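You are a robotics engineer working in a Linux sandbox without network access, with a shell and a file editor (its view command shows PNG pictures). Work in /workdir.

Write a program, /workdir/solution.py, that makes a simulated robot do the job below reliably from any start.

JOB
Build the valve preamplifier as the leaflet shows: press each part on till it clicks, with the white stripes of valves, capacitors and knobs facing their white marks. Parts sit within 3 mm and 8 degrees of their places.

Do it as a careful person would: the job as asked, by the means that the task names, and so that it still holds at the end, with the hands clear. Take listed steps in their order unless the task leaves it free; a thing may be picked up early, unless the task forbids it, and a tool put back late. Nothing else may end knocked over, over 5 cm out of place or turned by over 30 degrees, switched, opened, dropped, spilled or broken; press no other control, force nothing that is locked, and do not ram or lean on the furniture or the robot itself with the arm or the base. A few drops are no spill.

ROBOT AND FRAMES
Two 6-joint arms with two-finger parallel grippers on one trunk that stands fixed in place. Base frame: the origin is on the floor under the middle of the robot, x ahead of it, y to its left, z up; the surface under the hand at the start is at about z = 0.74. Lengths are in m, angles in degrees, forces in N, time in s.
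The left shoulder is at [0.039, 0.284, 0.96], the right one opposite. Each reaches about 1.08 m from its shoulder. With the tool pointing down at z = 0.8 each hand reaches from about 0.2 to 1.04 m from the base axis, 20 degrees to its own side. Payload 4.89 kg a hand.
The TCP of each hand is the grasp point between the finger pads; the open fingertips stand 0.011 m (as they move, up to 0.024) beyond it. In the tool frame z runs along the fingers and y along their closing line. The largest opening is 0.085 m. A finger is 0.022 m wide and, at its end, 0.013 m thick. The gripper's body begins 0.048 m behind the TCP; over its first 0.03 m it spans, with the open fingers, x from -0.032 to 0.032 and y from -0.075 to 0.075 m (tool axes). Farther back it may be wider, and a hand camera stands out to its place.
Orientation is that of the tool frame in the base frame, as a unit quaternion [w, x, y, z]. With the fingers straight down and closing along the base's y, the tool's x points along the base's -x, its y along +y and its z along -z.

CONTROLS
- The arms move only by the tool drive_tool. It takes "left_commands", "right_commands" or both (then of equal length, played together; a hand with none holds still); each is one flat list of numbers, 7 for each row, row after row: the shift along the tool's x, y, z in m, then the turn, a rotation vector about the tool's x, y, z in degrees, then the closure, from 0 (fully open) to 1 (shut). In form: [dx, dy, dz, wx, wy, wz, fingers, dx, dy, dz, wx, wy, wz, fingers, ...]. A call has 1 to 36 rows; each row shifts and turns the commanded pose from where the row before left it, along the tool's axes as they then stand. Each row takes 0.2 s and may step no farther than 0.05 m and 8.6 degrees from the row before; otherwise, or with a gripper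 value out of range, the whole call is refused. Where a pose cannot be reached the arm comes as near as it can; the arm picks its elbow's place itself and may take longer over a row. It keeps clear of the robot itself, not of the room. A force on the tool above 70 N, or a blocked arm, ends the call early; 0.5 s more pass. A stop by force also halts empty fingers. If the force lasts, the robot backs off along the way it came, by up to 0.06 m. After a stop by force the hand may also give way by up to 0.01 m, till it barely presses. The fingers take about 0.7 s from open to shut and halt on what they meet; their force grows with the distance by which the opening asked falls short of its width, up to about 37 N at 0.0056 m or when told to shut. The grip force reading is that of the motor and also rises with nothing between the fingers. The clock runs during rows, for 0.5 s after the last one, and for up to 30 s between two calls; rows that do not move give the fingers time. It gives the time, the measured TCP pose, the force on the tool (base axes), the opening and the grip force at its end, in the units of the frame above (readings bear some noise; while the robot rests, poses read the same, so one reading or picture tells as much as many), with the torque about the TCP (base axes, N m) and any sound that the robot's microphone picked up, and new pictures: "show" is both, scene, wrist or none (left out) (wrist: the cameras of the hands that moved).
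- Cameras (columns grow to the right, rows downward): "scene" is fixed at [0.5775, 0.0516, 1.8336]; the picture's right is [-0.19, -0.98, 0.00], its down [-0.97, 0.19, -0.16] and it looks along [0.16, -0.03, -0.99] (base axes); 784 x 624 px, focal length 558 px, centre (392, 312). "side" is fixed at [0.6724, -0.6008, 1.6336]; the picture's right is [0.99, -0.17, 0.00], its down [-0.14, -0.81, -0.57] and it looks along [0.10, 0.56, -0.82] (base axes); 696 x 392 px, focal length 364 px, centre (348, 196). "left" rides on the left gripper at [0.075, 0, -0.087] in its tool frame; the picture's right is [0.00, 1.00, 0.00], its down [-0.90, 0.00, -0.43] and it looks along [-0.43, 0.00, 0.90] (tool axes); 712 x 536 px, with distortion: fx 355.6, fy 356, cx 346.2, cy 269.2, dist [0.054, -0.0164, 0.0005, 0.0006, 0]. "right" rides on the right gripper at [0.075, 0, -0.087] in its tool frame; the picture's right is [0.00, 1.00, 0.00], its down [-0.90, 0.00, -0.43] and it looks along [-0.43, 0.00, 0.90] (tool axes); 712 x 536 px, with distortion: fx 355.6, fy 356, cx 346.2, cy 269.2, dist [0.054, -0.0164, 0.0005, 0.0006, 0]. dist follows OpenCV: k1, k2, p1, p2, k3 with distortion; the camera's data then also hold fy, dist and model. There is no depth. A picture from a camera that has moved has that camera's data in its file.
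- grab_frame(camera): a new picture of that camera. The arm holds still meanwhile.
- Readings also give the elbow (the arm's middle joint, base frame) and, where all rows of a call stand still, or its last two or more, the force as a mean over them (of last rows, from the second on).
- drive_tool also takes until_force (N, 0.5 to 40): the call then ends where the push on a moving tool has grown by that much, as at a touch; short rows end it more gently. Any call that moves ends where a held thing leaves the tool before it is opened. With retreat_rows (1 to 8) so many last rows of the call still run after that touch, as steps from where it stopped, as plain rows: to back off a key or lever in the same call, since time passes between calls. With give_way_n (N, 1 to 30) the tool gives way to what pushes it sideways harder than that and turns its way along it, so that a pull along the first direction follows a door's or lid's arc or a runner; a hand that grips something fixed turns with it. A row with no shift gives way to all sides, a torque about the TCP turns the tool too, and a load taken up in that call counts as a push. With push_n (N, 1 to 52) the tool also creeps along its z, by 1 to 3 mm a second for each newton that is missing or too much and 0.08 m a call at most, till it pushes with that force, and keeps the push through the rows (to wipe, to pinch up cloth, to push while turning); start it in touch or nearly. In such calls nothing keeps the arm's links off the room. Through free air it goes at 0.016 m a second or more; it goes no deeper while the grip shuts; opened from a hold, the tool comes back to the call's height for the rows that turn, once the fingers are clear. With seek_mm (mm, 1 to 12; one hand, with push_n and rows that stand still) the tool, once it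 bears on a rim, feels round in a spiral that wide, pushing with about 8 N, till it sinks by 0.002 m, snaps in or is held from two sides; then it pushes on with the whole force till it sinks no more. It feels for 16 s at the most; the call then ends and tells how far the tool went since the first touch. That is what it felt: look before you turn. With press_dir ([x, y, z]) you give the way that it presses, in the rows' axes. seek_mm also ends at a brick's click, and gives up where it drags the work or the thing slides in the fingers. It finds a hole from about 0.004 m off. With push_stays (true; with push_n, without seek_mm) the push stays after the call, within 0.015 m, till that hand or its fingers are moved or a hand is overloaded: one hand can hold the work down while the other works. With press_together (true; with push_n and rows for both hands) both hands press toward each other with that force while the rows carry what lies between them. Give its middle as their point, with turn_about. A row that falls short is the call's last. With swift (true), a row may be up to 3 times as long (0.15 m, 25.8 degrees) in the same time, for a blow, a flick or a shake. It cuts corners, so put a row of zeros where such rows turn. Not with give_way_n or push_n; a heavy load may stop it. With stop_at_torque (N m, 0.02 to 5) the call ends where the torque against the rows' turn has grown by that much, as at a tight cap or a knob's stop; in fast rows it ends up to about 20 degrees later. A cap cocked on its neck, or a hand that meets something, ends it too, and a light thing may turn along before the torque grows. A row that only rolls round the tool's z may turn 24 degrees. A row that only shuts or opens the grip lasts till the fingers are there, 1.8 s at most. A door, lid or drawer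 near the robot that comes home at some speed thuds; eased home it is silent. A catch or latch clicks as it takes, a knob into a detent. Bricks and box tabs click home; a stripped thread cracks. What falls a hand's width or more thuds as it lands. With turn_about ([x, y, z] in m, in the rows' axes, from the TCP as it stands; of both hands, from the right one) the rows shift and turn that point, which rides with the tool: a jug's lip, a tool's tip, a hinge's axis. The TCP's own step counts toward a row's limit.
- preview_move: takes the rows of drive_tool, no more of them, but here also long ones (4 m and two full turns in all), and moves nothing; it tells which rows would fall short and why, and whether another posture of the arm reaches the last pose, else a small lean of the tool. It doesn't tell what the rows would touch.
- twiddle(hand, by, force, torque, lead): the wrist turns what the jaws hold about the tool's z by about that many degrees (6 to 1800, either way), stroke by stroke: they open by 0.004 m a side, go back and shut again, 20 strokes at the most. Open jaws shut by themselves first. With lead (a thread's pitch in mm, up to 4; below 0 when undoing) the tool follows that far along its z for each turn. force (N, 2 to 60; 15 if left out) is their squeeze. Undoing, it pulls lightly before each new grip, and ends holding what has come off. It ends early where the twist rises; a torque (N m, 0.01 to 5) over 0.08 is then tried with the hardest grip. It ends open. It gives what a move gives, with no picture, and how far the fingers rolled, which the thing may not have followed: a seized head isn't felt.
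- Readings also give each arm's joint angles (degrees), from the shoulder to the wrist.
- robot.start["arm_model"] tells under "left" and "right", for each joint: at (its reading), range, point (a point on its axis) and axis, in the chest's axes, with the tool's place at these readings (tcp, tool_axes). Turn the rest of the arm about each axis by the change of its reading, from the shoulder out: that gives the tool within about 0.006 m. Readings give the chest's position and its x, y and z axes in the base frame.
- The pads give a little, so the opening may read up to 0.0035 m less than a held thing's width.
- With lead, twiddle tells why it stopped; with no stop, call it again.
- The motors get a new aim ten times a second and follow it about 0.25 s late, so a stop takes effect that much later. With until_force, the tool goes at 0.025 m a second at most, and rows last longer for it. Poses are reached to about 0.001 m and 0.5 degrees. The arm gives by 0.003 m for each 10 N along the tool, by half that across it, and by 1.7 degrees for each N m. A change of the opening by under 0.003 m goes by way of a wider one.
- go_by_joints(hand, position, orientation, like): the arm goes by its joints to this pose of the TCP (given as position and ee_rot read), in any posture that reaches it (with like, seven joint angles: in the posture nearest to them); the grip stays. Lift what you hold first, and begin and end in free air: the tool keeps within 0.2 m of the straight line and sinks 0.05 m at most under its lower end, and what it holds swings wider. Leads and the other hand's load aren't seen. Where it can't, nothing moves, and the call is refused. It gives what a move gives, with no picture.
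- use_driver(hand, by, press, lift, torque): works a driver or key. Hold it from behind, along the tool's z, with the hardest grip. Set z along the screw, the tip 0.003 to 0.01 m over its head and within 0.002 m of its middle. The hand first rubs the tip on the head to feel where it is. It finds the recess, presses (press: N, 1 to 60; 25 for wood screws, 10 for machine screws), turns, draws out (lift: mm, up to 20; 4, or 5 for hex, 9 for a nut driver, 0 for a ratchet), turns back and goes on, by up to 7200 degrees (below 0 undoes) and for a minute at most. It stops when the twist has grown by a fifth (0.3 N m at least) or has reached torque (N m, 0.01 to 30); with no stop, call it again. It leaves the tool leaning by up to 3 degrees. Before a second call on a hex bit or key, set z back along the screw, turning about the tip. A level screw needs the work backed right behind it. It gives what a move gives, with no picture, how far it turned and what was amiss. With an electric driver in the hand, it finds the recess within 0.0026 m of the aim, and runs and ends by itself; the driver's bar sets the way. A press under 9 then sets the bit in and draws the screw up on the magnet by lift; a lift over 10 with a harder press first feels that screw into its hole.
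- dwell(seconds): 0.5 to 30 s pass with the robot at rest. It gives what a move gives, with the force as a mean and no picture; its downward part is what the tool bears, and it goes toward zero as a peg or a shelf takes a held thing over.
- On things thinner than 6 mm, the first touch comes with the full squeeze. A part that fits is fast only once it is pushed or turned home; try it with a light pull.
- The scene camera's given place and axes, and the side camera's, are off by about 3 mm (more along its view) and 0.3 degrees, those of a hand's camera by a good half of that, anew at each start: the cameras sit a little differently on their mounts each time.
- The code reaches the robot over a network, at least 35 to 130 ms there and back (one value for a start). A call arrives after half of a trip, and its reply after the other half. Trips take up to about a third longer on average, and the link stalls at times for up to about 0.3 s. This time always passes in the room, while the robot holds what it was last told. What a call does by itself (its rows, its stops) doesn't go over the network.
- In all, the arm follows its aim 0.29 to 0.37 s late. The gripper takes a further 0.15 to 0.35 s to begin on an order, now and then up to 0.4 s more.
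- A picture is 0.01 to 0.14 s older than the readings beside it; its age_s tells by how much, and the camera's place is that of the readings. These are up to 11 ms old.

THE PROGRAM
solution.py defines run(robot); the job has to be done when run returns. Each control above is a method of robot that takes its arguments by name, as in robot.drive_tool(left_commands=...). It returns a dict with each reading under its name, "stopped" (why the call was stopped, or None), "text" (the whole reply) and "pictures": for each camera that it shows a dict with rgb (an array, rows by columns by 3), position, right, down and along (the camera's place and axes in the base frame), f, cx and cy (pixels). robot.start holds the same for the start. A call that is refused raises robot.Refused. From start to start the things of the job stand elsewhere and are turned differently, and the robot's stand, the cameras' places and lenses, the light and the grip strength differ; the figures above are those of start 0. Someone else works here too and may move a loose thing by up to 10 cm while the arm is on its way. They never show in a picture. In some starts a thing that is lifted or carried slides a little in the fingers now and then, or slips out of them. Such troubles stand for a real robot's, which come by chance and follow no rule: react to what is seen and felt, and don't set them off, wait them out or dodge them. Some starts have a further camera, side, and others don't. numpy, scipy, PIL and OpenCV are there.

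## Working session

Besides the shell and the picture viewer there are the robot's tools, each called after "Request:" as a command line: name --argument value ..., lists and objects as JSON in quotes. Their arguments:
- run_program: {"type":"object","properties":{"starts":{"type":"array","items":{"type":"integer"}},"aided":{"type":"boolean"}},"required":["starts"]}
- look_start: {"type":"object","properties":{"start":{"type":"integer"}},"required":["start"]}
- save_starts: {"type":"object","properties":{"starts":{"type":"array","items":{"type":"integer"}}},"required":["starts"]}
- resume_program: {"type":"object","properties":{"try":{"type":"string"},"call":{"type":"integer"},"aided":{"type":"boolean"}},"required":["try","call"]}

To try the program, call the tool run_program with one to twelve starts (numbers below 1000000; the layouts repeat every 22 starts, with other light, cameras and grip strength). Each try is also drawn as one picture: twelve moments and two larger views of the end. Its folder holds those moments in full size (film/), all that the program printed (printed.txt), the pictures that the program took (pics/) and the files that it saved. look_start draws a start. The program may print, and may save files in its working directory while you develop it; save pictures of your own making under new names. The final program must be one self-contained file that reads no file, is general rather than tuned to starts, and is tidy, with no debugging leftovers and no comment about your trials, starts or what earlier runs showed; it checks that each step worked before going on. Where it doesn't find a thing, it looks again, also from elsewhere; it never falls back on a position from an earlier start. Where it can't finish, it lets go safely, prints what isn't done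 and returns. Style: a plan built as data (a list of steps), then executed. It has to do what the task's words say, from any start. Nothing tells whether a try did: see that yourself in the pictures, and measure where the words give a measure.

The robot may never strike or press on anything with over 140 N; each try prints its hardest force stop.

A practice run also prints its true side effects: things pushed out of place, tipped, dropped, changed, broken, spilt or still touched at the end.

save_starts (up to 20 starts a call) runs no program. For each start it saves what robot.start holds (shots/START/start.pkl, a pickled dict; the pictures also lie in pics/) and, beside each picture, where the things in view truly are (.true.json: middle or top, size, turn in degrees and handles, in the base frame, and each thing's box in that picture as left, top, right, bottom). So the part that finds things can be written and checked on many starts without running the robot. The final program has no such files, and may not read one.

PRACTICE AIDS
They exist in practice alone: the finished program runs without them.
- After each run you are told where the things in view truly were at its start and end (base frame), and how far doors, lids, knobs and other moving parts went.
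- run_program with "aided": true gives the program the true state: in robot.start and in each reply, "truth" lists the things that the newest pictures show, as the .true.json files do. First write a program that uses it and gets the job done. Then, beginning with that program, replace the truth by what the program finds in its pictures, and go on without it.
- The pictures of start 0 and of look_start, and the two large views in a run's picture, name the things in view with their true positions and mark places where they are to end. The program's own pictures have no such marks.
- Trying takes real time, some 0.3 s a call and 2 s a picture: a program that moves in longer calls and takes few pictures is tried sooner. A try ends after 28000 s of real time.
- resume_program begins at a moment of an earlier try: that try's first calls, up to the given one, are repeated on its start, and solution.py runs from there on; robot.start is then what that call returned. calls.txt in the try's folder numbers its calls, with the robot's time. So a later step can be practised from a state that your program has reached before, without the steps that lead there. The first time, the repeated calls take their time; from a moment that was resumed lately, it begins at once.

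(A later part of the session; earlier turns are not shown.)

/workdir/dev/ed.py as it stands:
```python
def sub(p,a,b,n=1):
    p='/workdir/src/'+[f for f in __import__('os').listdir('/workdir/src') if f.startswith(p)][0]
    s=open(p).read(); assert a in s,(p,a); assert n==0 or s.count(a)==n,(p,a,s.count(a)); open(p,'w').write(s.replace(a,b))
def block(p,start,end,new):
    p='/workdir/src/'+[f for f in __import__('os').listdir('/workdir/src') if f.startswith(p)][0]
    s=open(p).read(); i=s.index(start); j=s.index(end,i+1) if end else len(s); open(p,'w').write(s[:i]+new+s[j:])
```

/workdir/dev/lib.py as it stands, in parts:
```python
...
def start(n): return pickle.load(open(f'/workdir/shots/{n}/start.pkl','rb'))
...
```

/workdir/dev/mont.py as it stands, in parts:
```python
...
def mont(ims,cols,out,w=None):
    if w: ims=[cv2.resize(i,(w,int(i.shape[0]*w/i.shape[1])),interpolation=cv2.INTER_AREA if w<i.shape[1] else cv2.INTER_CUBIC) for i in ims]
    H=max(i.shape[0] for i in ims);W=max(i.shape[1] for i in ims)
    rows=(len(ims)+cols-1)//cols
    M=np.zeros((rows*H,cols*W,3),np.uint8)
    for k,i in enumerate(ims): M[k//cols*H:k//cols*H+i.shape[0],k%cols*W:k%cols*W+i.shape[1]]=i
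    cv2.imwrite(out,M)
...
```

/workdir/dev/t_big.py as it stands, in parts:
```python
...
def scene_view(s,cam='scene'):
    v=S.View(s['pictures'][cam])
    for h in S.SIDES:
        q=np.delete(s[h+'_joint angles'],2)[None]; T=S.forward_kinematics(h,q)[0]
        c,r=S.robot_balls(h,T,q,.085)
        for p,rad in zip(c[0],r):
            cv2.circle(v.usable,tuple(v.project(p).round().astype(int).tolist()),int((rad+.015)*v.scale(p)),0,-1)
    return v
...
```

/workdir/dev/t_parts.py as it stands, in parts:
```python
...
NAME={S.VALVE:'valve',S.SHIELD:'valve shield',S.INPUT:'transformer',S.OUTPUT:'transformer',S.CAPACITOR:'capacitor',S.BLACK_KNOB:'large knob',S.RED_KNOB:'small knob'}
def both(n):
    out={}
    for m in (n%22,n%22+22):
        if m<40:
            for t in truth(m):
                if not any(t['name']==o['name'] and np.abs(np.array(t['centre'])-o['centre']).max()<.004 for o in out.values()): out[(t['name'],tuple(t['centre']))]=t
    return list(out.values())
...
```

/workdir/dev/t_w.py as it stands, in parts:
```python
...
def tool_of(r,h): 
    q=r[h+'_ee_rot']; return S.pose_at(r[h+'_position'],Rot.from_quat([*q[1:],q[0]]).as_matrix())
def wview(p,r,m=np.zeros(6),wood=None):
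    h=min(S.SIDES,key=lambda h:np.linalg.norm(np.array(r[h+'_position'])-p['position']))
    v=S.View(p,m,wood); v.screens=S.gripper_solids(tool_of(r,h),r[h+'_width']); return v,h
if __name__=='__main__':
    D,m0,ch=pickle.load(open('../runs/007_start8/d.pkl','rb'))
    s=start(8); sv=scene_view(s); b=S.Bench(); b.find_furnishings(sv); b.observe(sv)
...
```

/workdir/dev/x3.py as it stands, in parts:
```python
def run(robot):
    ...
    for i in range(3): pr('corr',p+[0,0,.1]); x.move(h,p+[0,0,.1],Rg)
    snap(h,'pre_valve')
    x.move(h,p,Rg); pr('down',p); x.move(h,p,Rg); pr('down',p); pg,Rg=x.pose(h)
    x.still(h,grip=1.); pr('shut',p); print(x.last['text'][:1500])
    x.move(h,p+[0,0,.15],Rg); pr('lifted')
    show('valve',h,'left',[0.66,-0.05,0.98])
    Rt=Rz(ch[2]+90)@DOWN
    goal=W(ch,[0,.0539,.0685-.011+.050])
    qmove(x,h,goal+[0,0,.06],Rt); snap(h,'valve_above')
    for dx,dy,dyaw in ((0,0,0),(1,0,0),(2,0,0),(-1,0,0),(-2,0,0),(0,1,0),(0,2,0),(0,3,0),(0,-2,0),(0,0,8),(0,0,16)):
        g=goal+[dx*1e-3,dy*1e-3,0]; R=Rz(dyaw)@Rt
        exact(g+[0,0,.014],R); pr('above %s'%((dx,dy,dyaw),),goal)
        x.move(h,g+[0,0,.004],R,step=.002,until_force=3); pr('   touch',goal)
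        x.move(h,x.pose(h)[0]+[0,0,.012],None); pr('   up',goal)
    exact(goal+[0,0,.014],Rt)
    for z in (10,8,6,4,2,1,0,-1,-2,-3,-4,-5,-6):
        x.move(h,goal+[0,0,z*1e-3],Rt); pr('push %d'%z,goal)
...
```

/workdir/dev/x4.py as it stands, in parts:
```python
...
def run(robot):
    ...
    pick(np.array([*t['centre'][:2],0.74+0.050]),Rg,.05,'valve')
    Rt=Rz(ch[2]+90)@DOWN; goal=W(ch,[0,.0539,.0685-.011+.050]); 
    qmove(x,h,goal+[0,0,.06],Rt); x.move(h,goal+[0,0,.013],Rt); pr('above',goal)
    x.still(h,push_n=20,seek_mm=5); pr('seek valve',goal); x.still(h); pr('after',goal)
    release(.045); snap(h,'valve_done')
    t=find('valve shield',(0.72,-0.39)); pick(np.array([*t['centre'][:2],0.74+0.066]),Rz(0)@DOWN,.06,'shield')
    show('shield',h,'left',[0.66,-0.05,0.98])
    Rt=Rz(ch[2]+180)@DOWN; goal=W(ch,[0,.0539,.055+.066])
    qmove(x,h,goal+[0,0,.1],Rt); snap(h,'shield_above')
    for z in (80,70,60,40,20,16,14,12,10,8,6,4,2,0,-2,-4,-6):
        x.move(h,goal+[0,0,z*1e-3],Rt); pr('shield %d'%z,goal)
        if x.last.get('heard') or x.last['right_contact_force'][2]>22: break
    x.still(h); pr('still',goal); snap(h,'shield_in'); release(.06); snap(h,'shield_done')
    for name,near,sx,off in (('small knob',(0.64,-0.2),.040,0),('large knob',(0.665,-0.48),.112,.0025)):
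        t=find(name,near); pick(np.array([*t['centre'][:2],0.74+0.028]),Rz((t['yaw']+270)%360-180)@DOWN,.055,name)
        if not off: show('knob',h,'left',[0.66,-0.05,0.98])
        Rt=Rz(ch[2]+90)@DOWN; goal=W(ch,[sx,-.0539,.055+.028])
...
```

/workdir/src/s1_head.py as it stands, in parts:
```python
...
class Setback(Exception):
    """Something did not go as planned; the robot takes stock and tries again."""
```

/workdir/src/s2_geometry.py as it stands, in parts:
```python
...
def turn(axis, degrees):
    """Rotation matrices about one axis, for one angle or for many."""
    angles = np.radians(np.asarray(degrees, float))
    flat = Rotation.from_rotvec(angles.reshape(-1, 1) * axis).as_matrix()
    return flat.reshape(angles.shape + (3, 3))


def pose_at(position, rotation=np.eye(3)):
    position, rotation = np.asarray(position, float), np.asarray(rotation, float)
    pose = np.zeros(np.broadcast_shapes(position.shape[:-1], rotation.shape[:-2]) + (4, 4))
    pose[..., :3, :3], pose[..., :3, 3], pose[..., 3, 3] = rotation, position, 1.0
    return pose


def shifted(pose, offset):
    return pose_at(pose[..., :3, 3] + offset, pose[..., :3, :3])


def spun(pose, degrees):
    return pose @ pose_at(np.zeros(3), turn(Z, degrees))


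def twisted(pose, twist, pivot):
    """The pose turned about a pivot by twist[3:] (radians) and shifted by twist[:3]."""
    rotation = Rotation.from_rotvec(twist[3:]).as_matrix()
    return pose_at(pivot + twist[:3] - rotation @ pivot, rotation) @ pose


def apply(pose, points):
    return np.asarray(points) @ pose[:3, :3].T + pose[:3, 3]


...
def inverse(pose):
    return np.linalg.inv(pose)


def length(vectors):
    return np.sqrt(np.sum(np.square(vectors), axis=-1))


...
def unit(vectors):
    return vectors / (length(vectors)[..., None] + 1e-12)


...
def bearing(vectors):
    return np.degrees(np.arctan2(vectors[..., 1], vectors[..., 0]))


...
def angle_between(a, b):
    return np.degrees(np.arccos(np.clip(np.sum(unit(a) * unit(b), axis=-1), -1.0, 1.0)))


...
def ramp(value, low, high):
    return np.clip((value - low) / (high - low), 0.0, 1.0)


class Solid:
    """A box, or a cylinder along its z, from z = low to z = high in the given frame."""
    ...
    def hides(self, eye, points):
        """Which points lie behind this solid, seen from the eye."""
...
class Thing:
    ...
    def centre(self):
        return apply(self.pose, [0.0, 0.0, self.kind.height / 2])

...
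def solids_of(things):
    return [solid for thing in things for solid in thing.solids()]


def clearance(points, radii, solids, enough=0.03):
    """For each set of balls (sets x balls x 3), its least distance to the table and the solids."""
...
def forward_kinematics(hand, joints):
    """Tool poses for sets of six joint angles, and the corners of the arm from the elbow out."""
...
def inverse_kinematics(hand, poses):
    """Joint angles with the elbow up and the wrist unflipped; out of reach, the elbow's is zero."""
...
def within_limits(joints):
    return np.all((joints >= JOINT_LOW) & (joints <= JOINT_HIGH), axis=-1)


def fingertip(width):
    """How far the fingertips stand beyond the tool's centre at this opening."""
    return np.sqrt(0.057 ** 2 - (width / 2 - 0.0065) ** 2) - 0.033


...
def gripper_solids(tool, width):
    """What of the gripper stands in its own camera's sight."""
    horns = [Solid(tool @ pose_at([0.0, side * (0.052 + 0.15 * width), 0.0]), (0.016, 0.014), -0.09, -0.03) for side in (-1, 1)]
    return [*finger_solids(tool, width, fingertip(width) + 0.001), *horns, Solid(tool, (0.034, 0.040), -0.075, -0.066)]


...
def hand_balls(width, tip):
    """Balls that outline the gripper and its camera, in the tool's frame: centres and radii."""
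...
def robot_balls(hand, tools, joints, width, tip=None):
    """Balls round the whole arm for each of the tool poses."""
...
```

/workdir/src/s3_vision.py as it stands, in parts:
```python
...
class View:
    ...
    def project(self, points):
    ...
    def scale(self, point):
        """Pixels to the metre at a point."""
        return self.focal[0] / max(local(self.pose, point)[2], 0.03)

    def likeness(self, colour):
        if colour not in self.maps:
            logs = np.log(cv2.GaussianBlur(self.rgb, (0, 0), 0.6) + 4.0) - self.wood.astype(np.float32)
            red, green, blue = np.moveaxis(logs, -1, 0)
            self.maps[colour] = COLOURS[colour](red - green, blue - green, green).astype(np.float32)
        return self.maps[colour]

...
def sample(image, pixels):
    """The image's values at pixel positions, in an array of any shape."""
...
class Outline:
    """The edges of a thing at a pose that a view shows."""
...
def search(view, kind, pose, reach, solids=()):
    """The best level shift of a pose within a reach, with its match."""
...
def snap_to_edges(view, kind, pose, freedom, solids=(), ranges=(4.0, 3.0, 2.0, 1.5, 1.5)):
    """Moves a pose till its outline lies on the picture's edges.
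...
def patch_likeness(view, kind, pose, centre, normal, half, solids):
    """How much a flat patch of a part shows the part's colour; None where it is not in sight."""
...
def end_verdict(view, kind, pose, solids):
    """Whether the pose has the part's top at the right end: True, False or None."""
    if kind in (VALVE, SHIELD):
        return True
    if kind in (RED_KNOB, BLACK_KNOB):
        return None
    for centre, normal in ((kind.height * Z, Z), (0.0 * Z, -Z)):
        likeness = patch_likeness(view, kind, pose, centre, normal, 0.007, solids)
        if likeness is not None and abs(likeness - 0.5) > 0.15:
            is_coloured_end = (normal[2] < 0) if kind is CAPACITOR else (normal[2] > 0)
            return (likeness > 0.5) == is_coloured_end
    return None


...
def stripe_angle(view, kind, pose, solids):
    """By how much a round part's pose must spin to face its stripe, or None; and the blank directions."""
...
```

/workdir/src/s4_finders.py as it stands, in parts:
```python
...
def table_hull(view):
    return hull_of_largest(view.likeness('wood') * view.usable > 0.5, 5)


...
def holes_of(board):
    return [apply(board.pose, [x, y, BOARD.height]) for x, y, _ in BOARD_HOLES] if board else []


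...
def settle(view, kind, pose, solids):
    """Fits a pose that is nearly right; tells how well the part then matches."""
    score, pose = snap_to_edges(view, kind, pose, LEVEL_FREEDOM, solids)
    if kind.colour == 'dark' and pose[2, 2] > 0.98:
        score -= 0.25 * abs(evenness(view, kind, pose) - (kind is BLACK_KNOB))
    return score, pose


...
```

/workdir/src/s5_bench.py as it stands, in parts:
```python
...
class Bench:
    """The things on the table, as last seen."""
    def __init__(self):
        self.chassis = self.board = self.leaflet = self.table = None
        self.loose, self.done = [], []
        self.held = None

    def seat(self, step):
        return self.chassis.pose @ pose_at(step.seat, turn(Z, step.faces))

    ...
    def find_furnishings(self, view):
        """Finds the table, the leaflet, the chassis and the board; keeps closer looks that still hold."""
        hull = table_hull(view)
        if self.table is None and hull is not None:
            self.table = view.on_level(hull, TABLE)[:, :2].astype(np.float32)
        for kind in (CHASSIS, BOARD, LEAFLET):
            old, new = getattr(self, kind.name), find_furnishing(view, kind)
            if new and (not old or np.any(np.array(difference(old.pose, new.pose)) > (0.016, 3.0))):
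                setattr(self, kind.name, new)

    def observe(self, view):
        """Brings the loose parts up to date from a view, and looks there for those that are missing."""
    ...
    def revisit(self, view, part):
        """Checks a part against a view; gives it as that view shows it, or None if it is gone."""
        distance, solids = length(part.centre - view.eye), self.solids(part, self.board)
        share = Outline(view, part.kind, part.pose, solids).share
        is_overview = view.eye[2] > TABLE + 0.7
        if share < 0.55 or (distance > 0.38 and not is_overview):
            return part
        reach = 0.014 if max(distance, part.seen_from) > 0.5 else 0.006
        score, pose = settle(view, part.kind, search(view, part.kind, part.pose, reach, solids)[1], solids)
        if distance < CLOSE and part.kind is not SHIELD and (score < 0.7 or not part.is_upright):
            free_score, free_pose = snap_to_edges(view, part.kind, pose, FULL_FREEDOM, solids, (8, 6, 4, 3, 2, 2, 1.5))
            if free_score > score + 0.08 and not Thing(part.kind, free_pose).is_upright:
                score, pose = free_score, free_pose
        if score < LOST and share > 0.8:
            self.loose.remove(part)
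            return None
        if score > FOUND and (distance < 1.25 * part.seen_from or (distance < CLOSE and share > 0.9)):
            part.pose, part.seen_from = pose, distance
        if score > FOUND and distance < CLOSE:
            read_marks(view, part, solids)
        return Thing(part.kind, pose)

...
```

View /workdir/v/o.png

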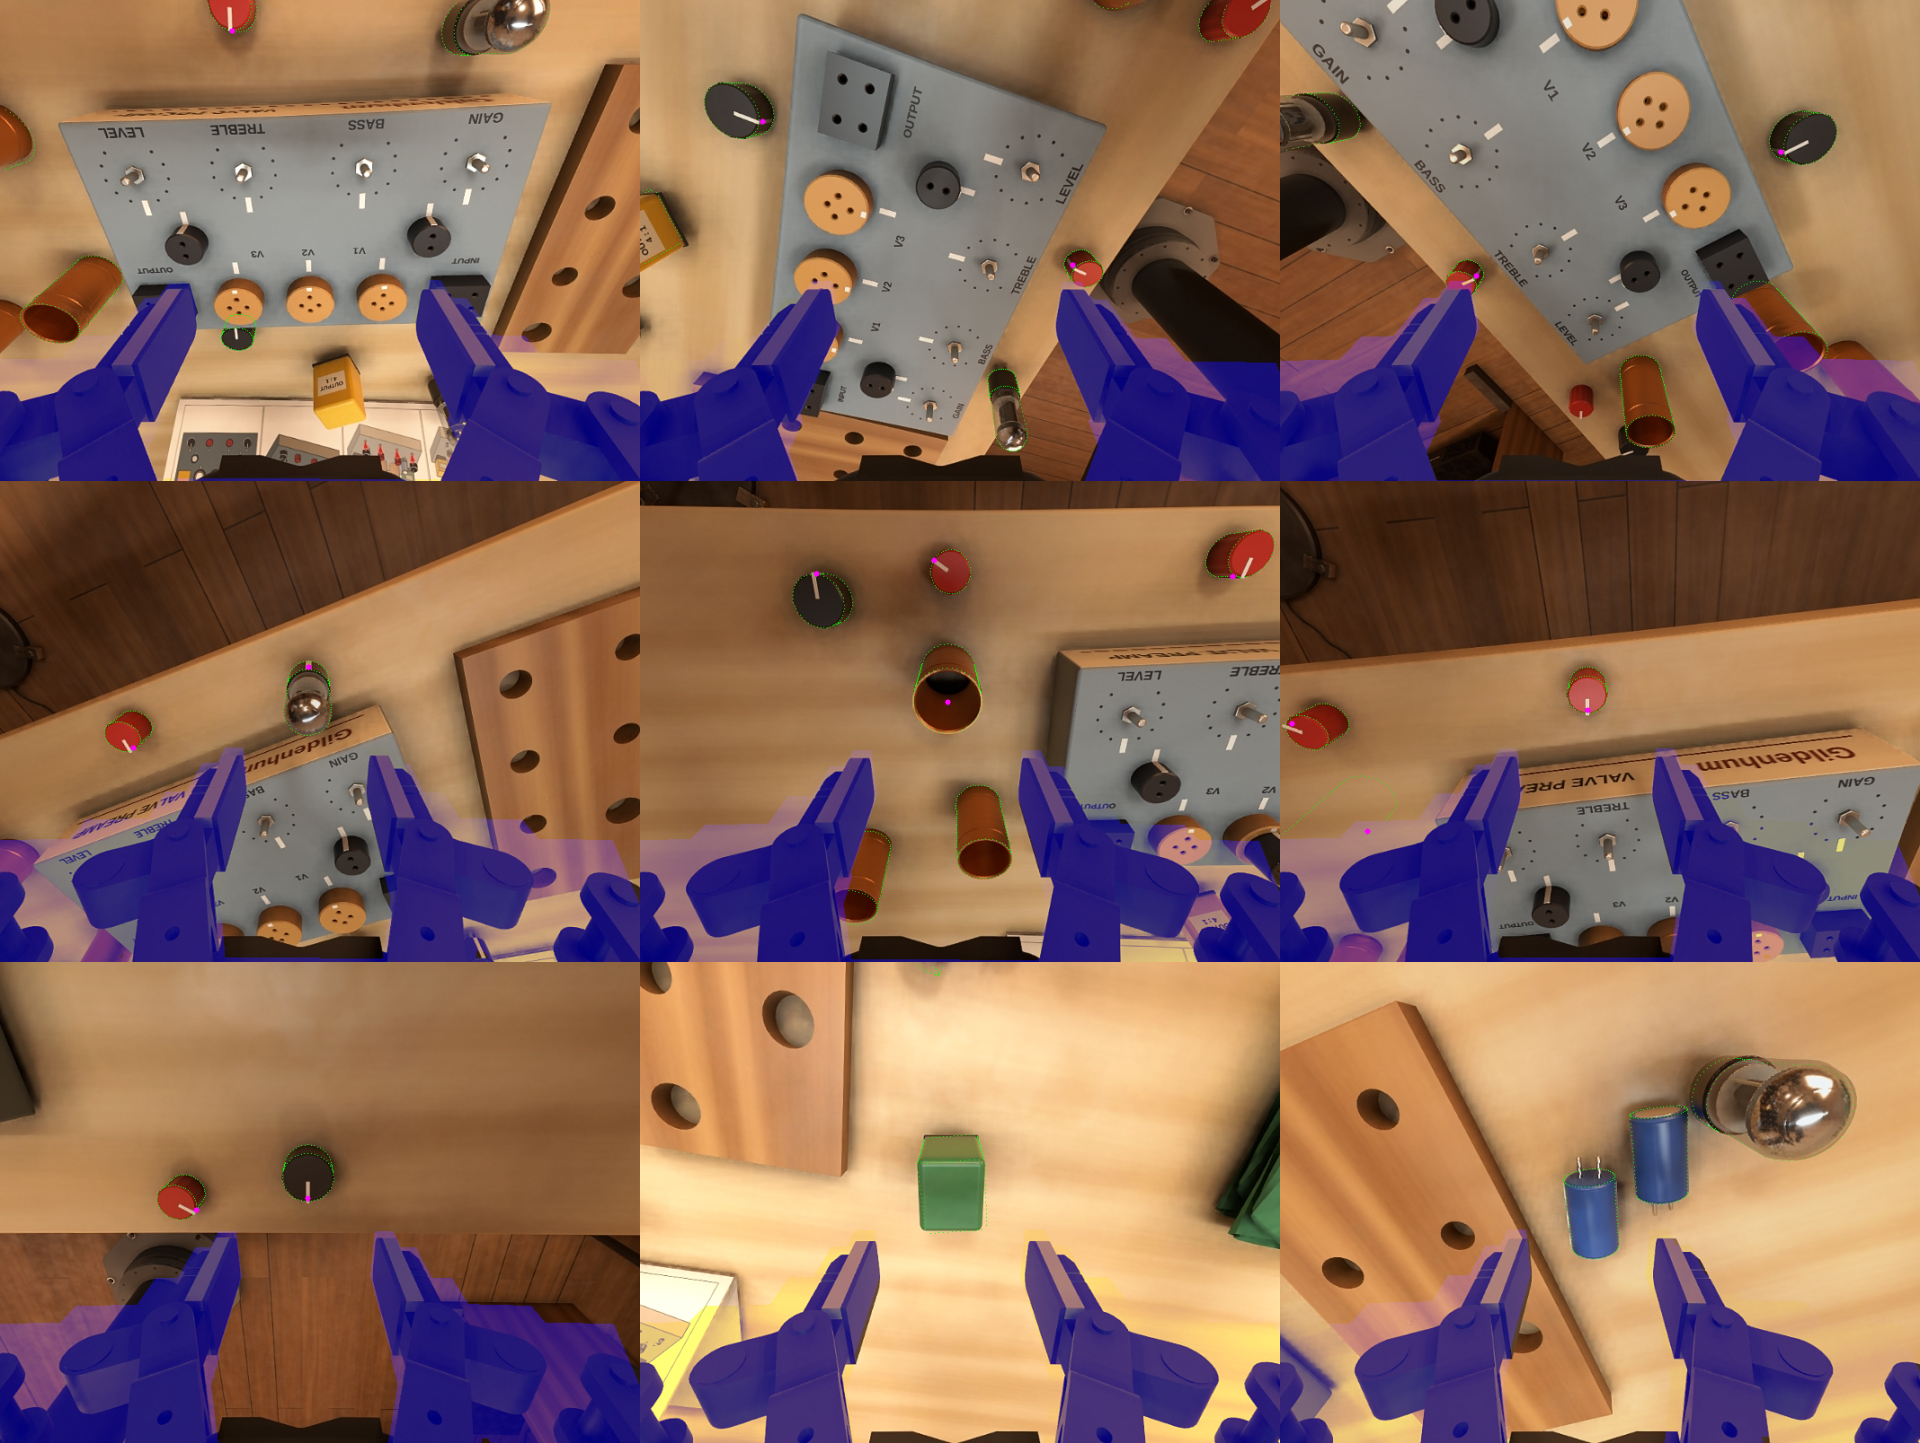

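```bash
cd /workdir/dev && python3 - <<'E'
from ed import *
sub('s2',"Solid(tool, (0.034, 0.040), -0.075, -0.066)","Solid(tool, (0.034, 0.040), -0.075, -0.058)")
sub('s5',"""        reach = 0.014 if max(distance, part.seen_from) > 0.5 else 0.006
        score, pose = settle(view, part.kind, search(view, part.kind, part.pose, reach, solids)[1], solids)
""","""        is_vague = max(distance, part.seen_from) > 0.5
        yaws = (-12.0, -6.0, 0.0, 6.0, 12.0) if is_vague and not (part.kind.is_round and part.is_upright) else (0.0,)
        tries = [search(view, part.kind, twisted(part.pose, np.r_[np.zeros(5), np.radians(yaw)], part.centre),
                        0.014 if is_vague else 0.006, solids) for yaw in yaws]
        score, pose = settle(view, part.kind, max(tries, key=lambda item: item[0])[1], solids)
""")
E
python3 - <<'E'
from t_w import *
D,m0,ch=pickle.load(open('../runs/007_start8/d.pkl','rb'))
D5=pickle.load(open('../runs/005_start8/d.pkl','rb'))[0]
print([d[0] for d in D5])
ims=[]
def crop(v,p,kind,pose,k=3):
    u=v.project(S.apply(pose,[0,0,kind.height/2])); r=int(.05*v.scale(pose[:3,3])); k=400/(2*r)
    M=np.array([[k,0,200-k*u[0]],[0,k,200-k*u[1]]]); im=cv2.warpAffine(p['rgb'][...,::-1].copy(),M,(400,400),flags=cv2.INTER_CUBIC)
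    for q in S.Outline(v,kind,pose).pixels: cv2.circle(im,tuple((M@[*q,1]).round().astype(int).tolist()),1,(0,255,0),-1)
    return im
F=np.diag([.003,.001,.003,.02,.1,.05])
for DD,tags in ((D5,{'valve_own':(S.VALVE,.039),'valve_above':(S.VALVE,.039)}),(D,{'shield_own':(S.SHIELD,.066),'shield_above':(S.SHIELD,.066),'knob_own':(S.RED_KNOB,.028),'small knob_above':(S.RED_KNOB,.028),'large knob_above':(S.BLACK_KNOB,.028),'T_own':(S.INPUT,.039),'T_above':(S.INPUT,.039)})):
  for tag,p,r,tr in DD:
    if tag not in tags: continue
    v,h=wview(p,r,m0 if 'T_' not in tag else np.zeros(6)); T=tool_of(r,h); kind,z=tags[tag]
    pose=T@S.pose_at([0,0,z],S.DOWNWARD@S.turn(S.Z,90 if kind is S.INPUT else 0))
    R=np.zeros((6,6)); R[:3,:3]=R[3:,3:]=T[:3,:3]
    sc,new=S.snap_to_edges(v,kind,pose,R@F,(),(10,8,6,4,3,2,1.5,1.5))
    d=S.inverse(T)@new; a=S.stripe_angle(v,kind,new,())[0] if kind.is_round and kind.is_marked else None
    print(tag,round(sc,2),round(S.Outline(v,kind,new).share,2),((d[:3,3]-[0,0,z])*1e3).round(1),np.degrees(d[:2,2]).round(1),a,r[h+'_width'])
    ims.append(crop(v,p,kind,new))
s=start(8); sv=scene_view(s); b=S.Bench(); b.find_furnishings(sv); b.observe(sv)
for tag,p,r,tr in D:
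    if tag in('pre_T','C_lying'):
        v,h=wview(p,r); b.observe(v)
        for t in b.loose:
            if np.linalg.norm(t.centre-v.eye)<.23:
                ims.append(crop(v,p,t.kind,t.pose)); print(t.kind.name,t.centre.round(4),S.bearing(t.pose[:3,0]),[S.patch_likeness(v,t.kind,t.pose,c,n,.007,()) for c,n in ((t.kind.height*S.Z,S.Z),(0*S.Z,-S.Z))])
mont(ims,5,'/workdir/v/o.png')
E
```

```text
['cal', 'cal', 'cal', 'pre_valve', 'valve_side0', 'valve_own', 'valve_side90', 'valve_under', 'valve_above', 'valve_in', 'valve_done']
valve_own 0.14 0.69 [ 2.7 -0.8  2. ] [-1.2  0.3] None 0.0853
valve_above 0.74 0.91 [-1.1 -0.4 -1.7] [2.3 0.4] -0.5060065219598253 0.0301
shield_own 0.19 1.0 [2.6 0.2 0.3] [-1.2  0.2] None 0.0853
shield_above 0.93 0.99 [-0.1 -0.2  0. ] [-1.  -0.5] None 0.0441
knob_own 0.11 1.0 [1.7 0.2 2.2] [1.9 0.6] None 0.0853
small knob_above 0.95 0.99 [-0.5 -0.1  1. ] [-5.  -0.4] 181.1947456431864 0.0261
large knob_above 0.77 1.0 [-2.  -0.1 -0.2] [ 0.2 -0.1] 179.71684881592515 0.0339
T_own 0.08 0.46 [-3.1 -0.4 -2.1] [3.6 0.1] None 0.0501
T_above 0.94 0.86 [-2.7 -0.8 -1.5] [2.2 0.1] None 0.0379
green transformer [0.9279 0.2661 0.78  ] 99.71545219931187 [np.float32(1.0), None]
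capacitor [0.7897 0.2298 0.7532] 165.12464343615193 [np.float32(0.5989594), None]
capacitor [0.7699 0.2729 0.7532] -11.97014176134947 [None, np.float32(0.0)]
valve [0.7528 0.3086 0.786 ] -6.975846239459804e-05 [np.float32(0.38610977), None]
```

View /workdir/v/o.png

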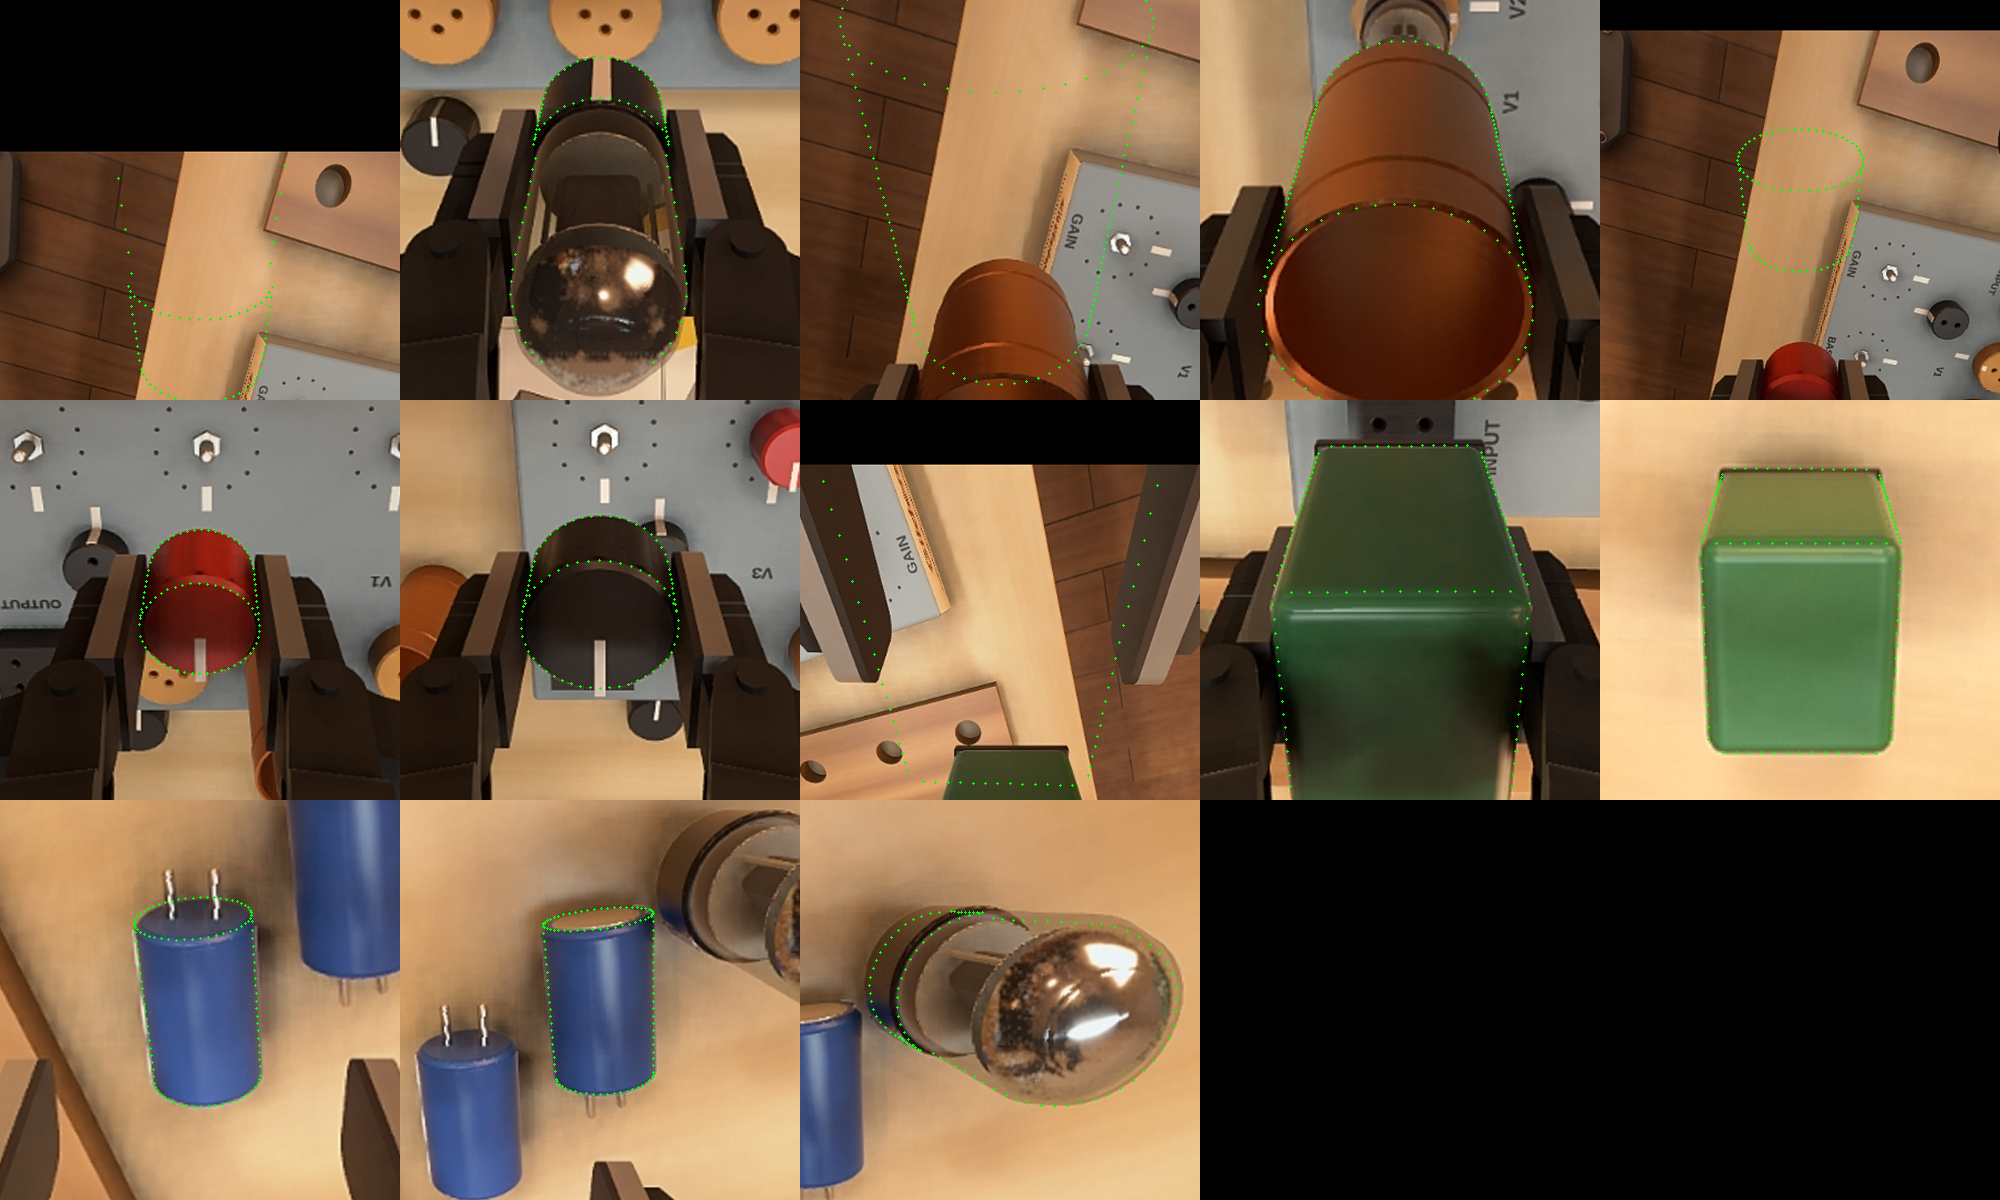

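```bash
cd /workdir && cat > src/s6_planner.py <<'E'
# ------------------------------------------------------------------ choosing grips and routes

HOVER = 0.10          # the hand comes down on a place from this high, and leaves it so
SLACK = 0.009         # the fingers open by this much more than a part is wide
REGRIP = 3.0          # the cost of setting a part down on the way


@dataclass(frozen=True)
class Grip:
    tool: np.ndarray       # the tool's pose in the part's frame
    width: float


@dataclass(frozen=True)
class Leg:
    """One carry: from where a part is to its seat, or to a resting place on the way there."""
    part: Thing
    hand: str
    grip: Grip
    goal: np.ndarray
    is_last: bool
    cost: float


@lru_cache(maxsize=None)
def grips_of(kind):
    """All grips on a part: tool poses in its frame, widths and costs. The pads lie flat on its sides."""
    tools, widths, costs = [], [], []
    body = Solid(np.eye(4), kind.half, 0.0, kind.height, kind.is_round)
    azimuths = range(0, 360, 15 if kind.is_round else 90)
    for (height, depth, cost), azimuth, tilt in itertools.product(kind.grips, azimuths, range(-135, 136, 15)):
        width = 2 * kind.half[azimuth % 180 == 0]
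        rotation = turn(Z, azimuth) @ DOWNWARD @ turn(Y, tilt)
        tool = pose_at(height * Z + (depth - fingertip(width)) * rotation[:, 2], rotation)
        centres, radii = hand_balls(round(width, 3), round(fingertip(width), 4))
        behind = centres[:, 2] < fingertip(width) - 0.040
        if np.min(body.distance(apply(tool, centres[behind])) - radii[behind]) > 0.0005:
            tools.append(tool)
            widths.append(width)
            costs.append(cost + 0.5 * min(abs(tilt) / 45.0, 2.0) ** 2)
    return np.array(tools), np.array(widths), np.array(costs)


def access_costs(hand, tools, width, solids, own=(), least=0.0015):
    """What it costs to come down to each tool pose with open fingers; infinite where the hand cannot."""
    costs = np.full(len(tools), np.inf)
    lifts = np.array([0.0, HOVER, 0.02, 0.05])
    alive = np.nonzero(tools[:, 2, 2] < -0.15)[0]
    for lift in lifts[:2]:
        alive = alive[within_limits(inverse_kinematics(hand, shifted(tools[alive], lift * Z)))]
    costs[alive] = 0.0
    for lift in lifts:
        if not len(alive):
            break
        poses = shifted(tools[alive], lift * Z)
        joints = inverse_kinematics(hand, poses)
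        centres, radii = robot_balls(hand, poses, joints, width + SLACK, fingertip(width))
        is_pad = (radii == 0.0) & (np.arange(len(radii)) < len(radii))
        gaps = np.minimum(clearance(centres[:, is_pad], radii[is_pad], solids, 0.008),
                          clearance(centres[:, ~is_pad], radii[~is_pad], solids, 0.011) - 0.003)
        cost = 3.0 * (1.0 - gaps / 0.008) ** 2 + 0.04 * np.maximum(30.0 - joints[:, 2], 0.0) + 0.002 * np.abs(joints[:, 5])
        cost[(gaps < least) | (clearance(centres, radii, own, 0.001) < 0.001)] = np.inf
        costs[alive] = np.maximum(costs[alive], cost)
        alive = alive[np.isfinite(cost)]
    return costs


def grip_costs(kind, poses, solids, least=0.0015):
    """The cost of each grip of each hand on a part at each of these poses, which differ only in yaw."""
    grips, widths, _ = grips_of(kind)
    costs = np.full((len(poses), len(SIDES), len(grips)), np.inf)
    own = Thing(kind, poses[0]).solids() if len(poses) == 1 or (kind.is_round and poses[0][2, 2] > 0.98) else ()
    for width in np.unique(widths):
        chosen = widths == width
        tools = (np.array(poses)[:, None] @ grips[chosen]).reshape(-1, 4, 4)
        keys = np.round(tools[:, :3].reshape(-1, 12), 4) @ np.sqrt(np.arange(2.0, 14.0)) ** np.pi
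        _, firsts, copies = np.unique(keys, return_index=True, return_inverse=True)
        for index, hand in enumerate(SIDES):
            costs[:, index, chosen] = access_costs(hand, tools[firsts], width, solids, own, least)[copies].reshape(len(poses), -1)
    return costs.reshape(len(poses), -1)


def free_spots(bench, part, count=7):
    """Roomy places on the bare table, well apart and away from its edge."""
    grid = np.array([(x, y, TABLE) for x in np.arange(0.62, 0.92, 0.02) for y in np.arange(-0.56, 0.57, 0.02)])
    inside = np.array([cv2.pointPolygonTest(bench.table, (x, y), True) for x, y, _ in grid])
    discs = grid[:, None] + np.vstack([0.04 * RING[::6], 0.02 * RING[::12]])
    is_bare = np.all(sample(bench.overview.likeness('green'), bench.overview.project(discs)) < 0.5, axis=1)
    room = np.min([solid.distance(grid + 0.01 * Z) for solid in bench.solids(part)], axis=0)
    merit = np.minimum(room, 0.085) - 0.25 * (grid[:, 0] - 0.62) - 0.04 * np.abs(grid[:, 1])
    merit[(inside < 0.055) | ~is_bare | (room < 0.045)] = -np.inf
    spots = []
    while len(spots) < count and np.isfinite(merit.max()):
        spots.append(grid[merit.argmax()])
        merit[length(grid - spots[-1]) < 0.11] = -np.inf
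    return spots


def resting_places(bench, part):
    """Groups of poses in which a part can be set down; those of a group differ only in yaw."""
    kind, yaws = part.kind, turn(Z, np.arange(0.0, 360.0, 15.0))
    spots = free_spots(bench, part)
    if kind is CAPACITOR:
        others = solids_of(other for other in bench.loose if other is not part)
        feet = [hole for hole, (_, _, radius) in zip(holes_of(bench.board), BOARD_HOLES)
                if radius < kind.half[0] - 0.001 and all(solid.distance(hole) > 0.025 for solid in others)]
    else:
        feet = [spot + kind.pins * Z for spot in spots]
    groups = [pose_at(foot, yaws) for foot in feet]
    if not part.is_upright:
        lying = yaws @ turn(Y, 90.0)
        groups += [pose_at(spot + kind.half[0] * Z - lying[:, :, 2] * kind.height / 2, lying) for spot in spots]
    return groups


def plan_leg(bench, part, step, least=0.0015):
    """The first carry of the cheapest route to the step's seat, or with no step, to some free place."""
    kind = part.kind
    grips, widths, own_costs = grips_of(kind)
    own_costs, solids = np.tile(own_costs, len(SIDES)), bench.solids(part)
    is_level = not kind.is_round or abs(part.pose[2, 2]) > 0.98
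    spin = 0.0 if is_level else bearing(-part.pose[2, :3])      # a lying part's grips start from the level one
    start = grip_costs(kind, [spun(part.pose, spin)], solids, least)[0] + own_costs
    if not np.isfinite(start.min()):
        return None
    goal, direct = None, np.full(len(start), np.inf)
    if step:
        goal = bench.seat(step)
        sides = spun(goal, np.arange(0.0, 360.0, 15.0)) if not kind.is_marked else [spun(goal, spin)]
        seat_costs = grip_costs(kind, sides, solids)
        finish = seat_costs.min(axis=0)
        if part.knows_face or not kind.is_marked:
            direct = finish
    places, via = [], np.full(len(start), np.inf)
    if np.min(start + direct) > start.min() + REGRIP:
        groups = resting_places(bench, part)
        places = np.concatenate(groups) if groups else []
        if len(places):
            rests = np.vstack([grip_costs(kind, group, solids) for group in groups])
            extra = REGRIP + 2.0 * (places[:, 2, 2] < 0.9)
            if kind.is_marked and not part.knows_face:
                extra = extra + 1.0 + places[:, 0, 0]
            for _ in range(3):
                onward = np.min(rests + own_costs + np.minimum(finish, via), axis=1) if step else 0.0
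                totals = rests + (extra + onward)[:, None]
                via = totals.min(axis=0)
    costs = start + np.minimum(direct, via)
    best = np.argmin(costs)
    if not np.isfinite(costs[best]):
        return None
    hand, index = divmod(best, len(grips))
    is_last = direct[best] <= via[best]
    goal = sides[seat_costs[:, best].argmin()] if is_last else places[totals[:, best].argmin()]
    grip = Grip(spun(np.eye(4), spin) @ grips[index], widths[index])
    return Leg(part, list(SIDES)[hand], grip, spun(goal, -spin), is_last, costs[best])


# ------------------------------------------------------------------ choosing where to look from

LOOK_TURNS = np.array([turn(Z, yaw) @ DOWNWARD @ turn(Y, tilt) @ turn(X, lean) for yaw in range(0, 360, 20)
                       for tilt in range(-75, 31, 15) for lean in (-25, 0, 25)])
LOW_AIR = Solid(pose_at([1.0, 0.0, TABLE]), (0.45, 1.0), 0.0, 0.07)      # where an unknown thing might stand


def look_poses(hand, target, distances, solids):
    """Tool poses from which the hand's camera looks at a point: poses, joint angles and the camera's places."""
    tools = np.concatenate([pose_at(target - LOOK_TURNS @ (CAMERA_SEAT + distance * CAMERA_AXIS), LOOK_TURNS)
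                            for distance in distances])
    joints = inverse_kinematics(hand, tools)
    usable = within_limits(joints) & (joints[:, 2] > 20.0)
    if usable.any():
        usable[usable] = clearance(*robot_balls(hand, tools[usable], joints[usable], FULL_OPENING), [*solids, LOW_AIR]) > 0.02
    tools = tools[usable]
    return tools, joints[usable], tools[:, :3, 3] + tools[:, :3, :3] @ CAMERA_SEAT


def open_questions(part):
    """Points of a part, with their normals, whose sight would tell what is still unknown about it."""
    kind, points, normals = part.kind, [], []
    if not part.knows_top and kind not in (VALVE, SHIELD):
        points += [kind.height * Z, 0.0 * Z] * 6
        normals += [Z, -Z] * 6
    if not part.knows_face and kind.is_marked:
        if kind in (RED_KNOB, BLACK_KNOB) or (kind is CAPACITOR and part.is_upright):
            sides, height = [Z], kind.height
        else:
            sides, height = unseen_sides(part) if kind.is_round else [X, -X], 0.011 if kind is VALVE else 0.03
        points += [height * Z + side * [*kind.half, 0.0] for side in sides]
        normals += list(sides)
    points, normals = np.reshape(points, (-1, 3)), np.reshape(normals, (-1, 3))
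    return apply(part.pose, points + 0.001 * normals), normals @ part.pose[:3, :3].T


def unseen_sides(part):
    """Directions round a part, in its frame, from which it has not yet been searched for its stripe."""
    sides = RING[::2]
    if not part.blank_sides:
        return sides
    return sides[(sides @ part.pose[:3, :3].T @ np.transpose(part.blank_sides)).max(axis=1) < np.cos(np.radians(4.0))]


def plan_look(bench, part, postures, tried):
    """The hand and tool pose that best show a part and what is unknown about it; None if none would help."""
    solids = bench.solids(part)
    near = [solid for solid in solids if solid.distance(part.centre) < 0.12]
    points, normals = open_questions(part)
    skin = part.solids()[0].skin(0.03)
    best = None
    for hand, (posture, is_active) in postures.items():
        tools, joints, eyes = look_poses(hand, part.centre, (0.17, 0.21, 0.25), solids + part.solids())
        ways = unit(eyes[:, None] - points)
        telling = ramp(np.sum(ways * normals, axis=-1), 0.3, 0.6)
        effort = (np.abs(joints - posture).max(axis=1) / 150.0 + 0.6 * (not is_active)
                  + 10.0 * length(eyes - part.centre) + 1.5 * (1.0 - unit(eyes - part.centre)[:, 2]))
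        for eye in tried:
            effort += 5.0 * ramp(-angle_between(eyes - part.centre, eye - part.centre), -35.0, -10.0)
        gains = 10.0 * telling.sum(axis=1) / max(telling.shape[1], 1)
        for index in np.argsort(effort - gains)[:120]:
            if best and gains[index] - effort[index] < best[0]:
                break
            hidden = np.zeros(len(points) + len(skin), bool)
            for solid in near:
                hidden |= solid.hides(eyes[index], np.vstack([points, skin + 0.002 * Z]))
            gain = 10.0 * (telling[index] @ ~hidden[:len(points)]) / max(len(points), 1)
            merit = gain - effort[index] - 6.0 * hidden[len(points):].mean()
            if (gain > 0.5 or part.seen_from > CLOSE) and (best is None or merit > best[0]):
                best = merit, hand, tools[index], eyes[index]
    return best and best[1:]


# ------------------------------------------------------------------ paths through free air

def smoothstep(value):
    value = np.clip(value, 0.0, 1.0)
    return value * value * (3.0 - 2.0 * value)


def plan_path(hand, start, goal, width, solids, load=None):
    """Tool poses from one pose to another, by the joints, raised or drawn in where things are in the way."""
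    first, last = inverse_kinematics(hand, start), inverse_kinematics(hand, goal)
    share, best = np.linspace(0.0, 1.0, 61)[:, None], None
    for rise, draw in ((0, 0), (3, 0), (6, 0), (10, 0), (5, 15), (15, 0), (10, 30), (20, 20)):
        delay = 0.12 if rise else 0.0
        detour = np.array([0.0, -rise - 0.55 * draw, draw, -rise + 0.45 * draw, 0.0, 0.0])
        joints = (first + (last - first) * smoothstep((share - delay) / (1.0 - 2.0 * delay))
                  + detour * smoothstep(np.minimum(share, 1.0 - share) / 0.3))
        tools = forward_kinematics(hand, joints)[0]
        centres, radii = robot_balls(hand, tools, joints, width)
        if load is not None:
            centres = np.concatenate([centres, load @ np.swapaxes(tools[:, :3, :3], 1, 2) + tools[:, None, :3, 3]], axis=1)
            radii = np.concatenate([radii, np.zeros(len(load))])
        gaps = clearance(centres, radii, [*solids, LOW_AIR])
        shortfall = min(0.02, gaps[0] - 0.002, gaps[-1] - 0.002) - gaps.min()
        if best is None or shortfall < best[0]:
            best = shortfall, joints, clearance(centres, radii, solids)[1:].min() - min(gaps[0], 0.002)
        if shortfall <= 0.0:
            break
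    if best[2] < 0.0:
        raise Setback('there is no free way for the arm')
    return best[1]
E
cd dev && python3 - <<'E'
from ed import *
sub('s3',"""        if likeness is not None and abs(likeness - 0.5) > 0.15:
            is_coloured_end = (normal[2] < 0) if kind is CAPACITOR else (normal[2] > 0)
            return (likeness > 0.5) == is_coloured_end""","""        if likeness is not None and abs(likeness - 0.3) > 0.12:
            is_coloured_end = (normal[2] < 0) if kind is CAPACITOR else (normal[2] > 0)
            return bool(likeness > 0.3) == is_coloured_end""")
sub('s5',"self.chassis = self.board = self.leaflet = self.table = None","self.chassis = self.board = self.leaflet = self.table = self.overview = None")
sub('s5',"        hull = table_hull(view)\n","        self.overview, hull = view, table_hull(view)\n")
sub('s6',"is_pad = (radii == 0.0) & (np.arange(len(radii)) < len(radii))","is_pad = radii == 0.0")
E
cat > t_plan.py <<'E'
from t_parts import *
import os
def true_bench(n):
    f=f'/tmp/bench{n}.pkl'
    if os.path.exists(f): d=pickle.load(open(f,'rb'))
    else:
        v=scene_view(start(n)); b=S.Bench(); b.find_furnishings(v); b.observe(v)
        d=dict(c=b.chassis.pose,b=b.board.pose,l=b.leaflet.pose,t=b.table,p=[(t.kind.name,t.pose) for t in b.loose]); pickle.dump(d,open(f,'wb'))
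    b=S.Bench(); b.overview=scene_view(start(n)); b.table=d['t']; b.leaflet=S.Thing(S.LEAFLET,d['l']); T=both(n)
    c=[t for t in T if t['name']=='preamp chassis'][0]
    b.chassis=S.Thing(S.CHASSIS,S.pose_at([*c['centre'][:2],.74],S.turn(S.Z,c['yaw']))); off=b.chassis.pose[:3,3]-d['c'][:3,3]
    bo=[t for t in T if t['name']=='valve board']
    b.board=S.Thing(S.BOARD,S.pose_at([*bo[0]['centre'][:2],.74],S.turn(S.Z,bo[0]['yaw']+90)) if bo else S.shifted(d['b'],off))
    tr=[t for t in T if t['name']=='transformer']
    for t in T:
        ks=[k for k in S.KINDS if NAME[k]==t['name']]
        if not ks: continue
        k=ks[0]
        if len(ks)>1:
            seen=[(np.hypot(*(p[:2,3]-t['centre'][:2])),nm) for nm,p in d['p'] if 'transformer' in nm]
            dd,nm=min(seen); k=[q for q in ks if (q.name==nm)==(dd<.03)][0]
        R=S.turn(S.Z,t['yaw']+(90 if 'knob' in k.name else -90))
        if t['tilt']>20: R=R@S.turn(S.Y,t['tilt'])@S.turn(S.Z,90)
        th=S.Thing(k,S.pose_at(np.array(t['centre'])-R[:,2]*(k.height-k.pins)/2,R),.2,True,True)
        if abs(t['tilt']-90)<3: th.pose[2,3]=.74+k.half[0]
        b.loose.append(th)
    return b
def desc(leg):
    g=leg.grip.tool; tilt=S.angle_between(g[:3,2],-S.Z)
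    return '%s%d%s'%(leg.hand[0],round(tilt),'' if leg.is_last else ('u' if leg.goal[2,2]>.9 else 'L'))
if __name__=='__main__':
  for n in map(int,sys.argv[1:]):
    b=true_bench(n); out=[]; t0=time.time(); legs=0
    for step in S.PLAN:
        o=[]; cand=[p for p in b.loose if p.kind is step.kind]
        for i in range(5):
            L=[l for l in (S.plan_leg(b,p,step) for p in cand) if l]
            if not L:
                o.append('FAIL(%s)'%(' '.join('start' if not np.isfinite(S.grip_costs(p.kind,[S.spun(p.pose,0 if p.is_upright else S.bearing(-p.pose[2,:3]))],b.solids(p)).min()) else 'seat' if not np.isfinite(S.grip_costs(p.kind,[b.seat(step)],b.solids(p)).min()) else 'route' for p in cand))); break
            leg=min(L,key=lambda l:l.cost); legs+=1
            o.append(desc(leg)+('*%d'%leg.cost if i==0 and leg.cost>11 else '')); cand=[leg.part]
            if leg.is_last: break
            leg.part.pose=leg.goal
        if cand: b.loose.remove(cand[0])
        b.done.append(step); out.append('>'.join(o))
    print(n,legs,' '.join(out),round(time.time()-t0),flush=True)
E
time (python3 t_plan.py $(seq 0 2 21) > /tmp/a.txt & python3 t_plan.py $(seq 1 2 21) > /tmp/b.txt; wait; sort -n /tmp/a.txt /tmp/b.txt)
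```

```text
Still running in the background as job /tmp/bash_jobs.1000/863cdf3234b9 (pid 2452).
```

```bash
sort -n /tmp/a.txt /tmp/b.txt
```

```text
0 17 l15 l15 l30u>r0 r15 r15 r15 l15 l30u>r0 l0 l75u>l15 r0 r0 l0 r15 75
1 16 l15 l0 l15 r15 r30 l15 l0 r15 l75u>l0 r120L*15>r45u>l0 r0 l0 l0 FAIL(start) 100
2 15 l15 l15 l0 r15 r15 r0 l30 l45u>r0 l75u>l30 FAIL(start) l15 l15 l15 r30 44
3 16 l15 l0 l15 r15 l30 r30 l15 l30 l45u>l0 l45u>l15 l0 r0 l0 r0 76
4 16 r0 r45 r15u>r0 r0 l15 r0 l15 l45 l75u>l0 l75u>r15 r0 FAIL(start) r0 r0 78
5 18 r0 r30 l15 r0 r15 r30 l0u>r0 l15u>r0 l60u>r0 l75u>r15 r15 r15 r15 r15 102
6 17 l30 l15 FAIL(start) r15 l30 r15 l15 r60u>r15 l45u>l0 l60u>l30 r0 r0 r15 r30u>r0 76
7 17 r15 l30 l45u>r15 r15 r15 r15 l45 l45 l60u>l0 l75u>l15 r0 r0 r0 r0 84
8 18 r0 l15 l45 r0 r0 r0 l0u>l15 r30u>r0 l75u>r0 l60u>r0 r0 r0 r0 r0 81
9 14 r15 l15 r15 r15 r0 r15 l0 l45 r45u>r0 FAIL(start) r0 r0 r0 r15 40
10 18 l15 l15 l0 l15 l15 r0 l30 l0 l75u>l30 l90L*16>l60u>l0 l0 r15 r0u>l15 r15 134
11 17 r0 r0 l30 r0 r15 r15 l15 r30 l45u>r0 l120L*15>l45u>r0 r0 r0 r0 r0 115
12 17 r0 l30 r45 r0 l15 r0 l45u>l15 r30u>r0 l0 l45u>r15 r0 r0 r0 r15 76
13 16 r0 r30 l15 r0 r15 r0 r30u>r15 l30u>l0 l60u>l30 FAIL(start) r15 r0 r15 r15 56
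```

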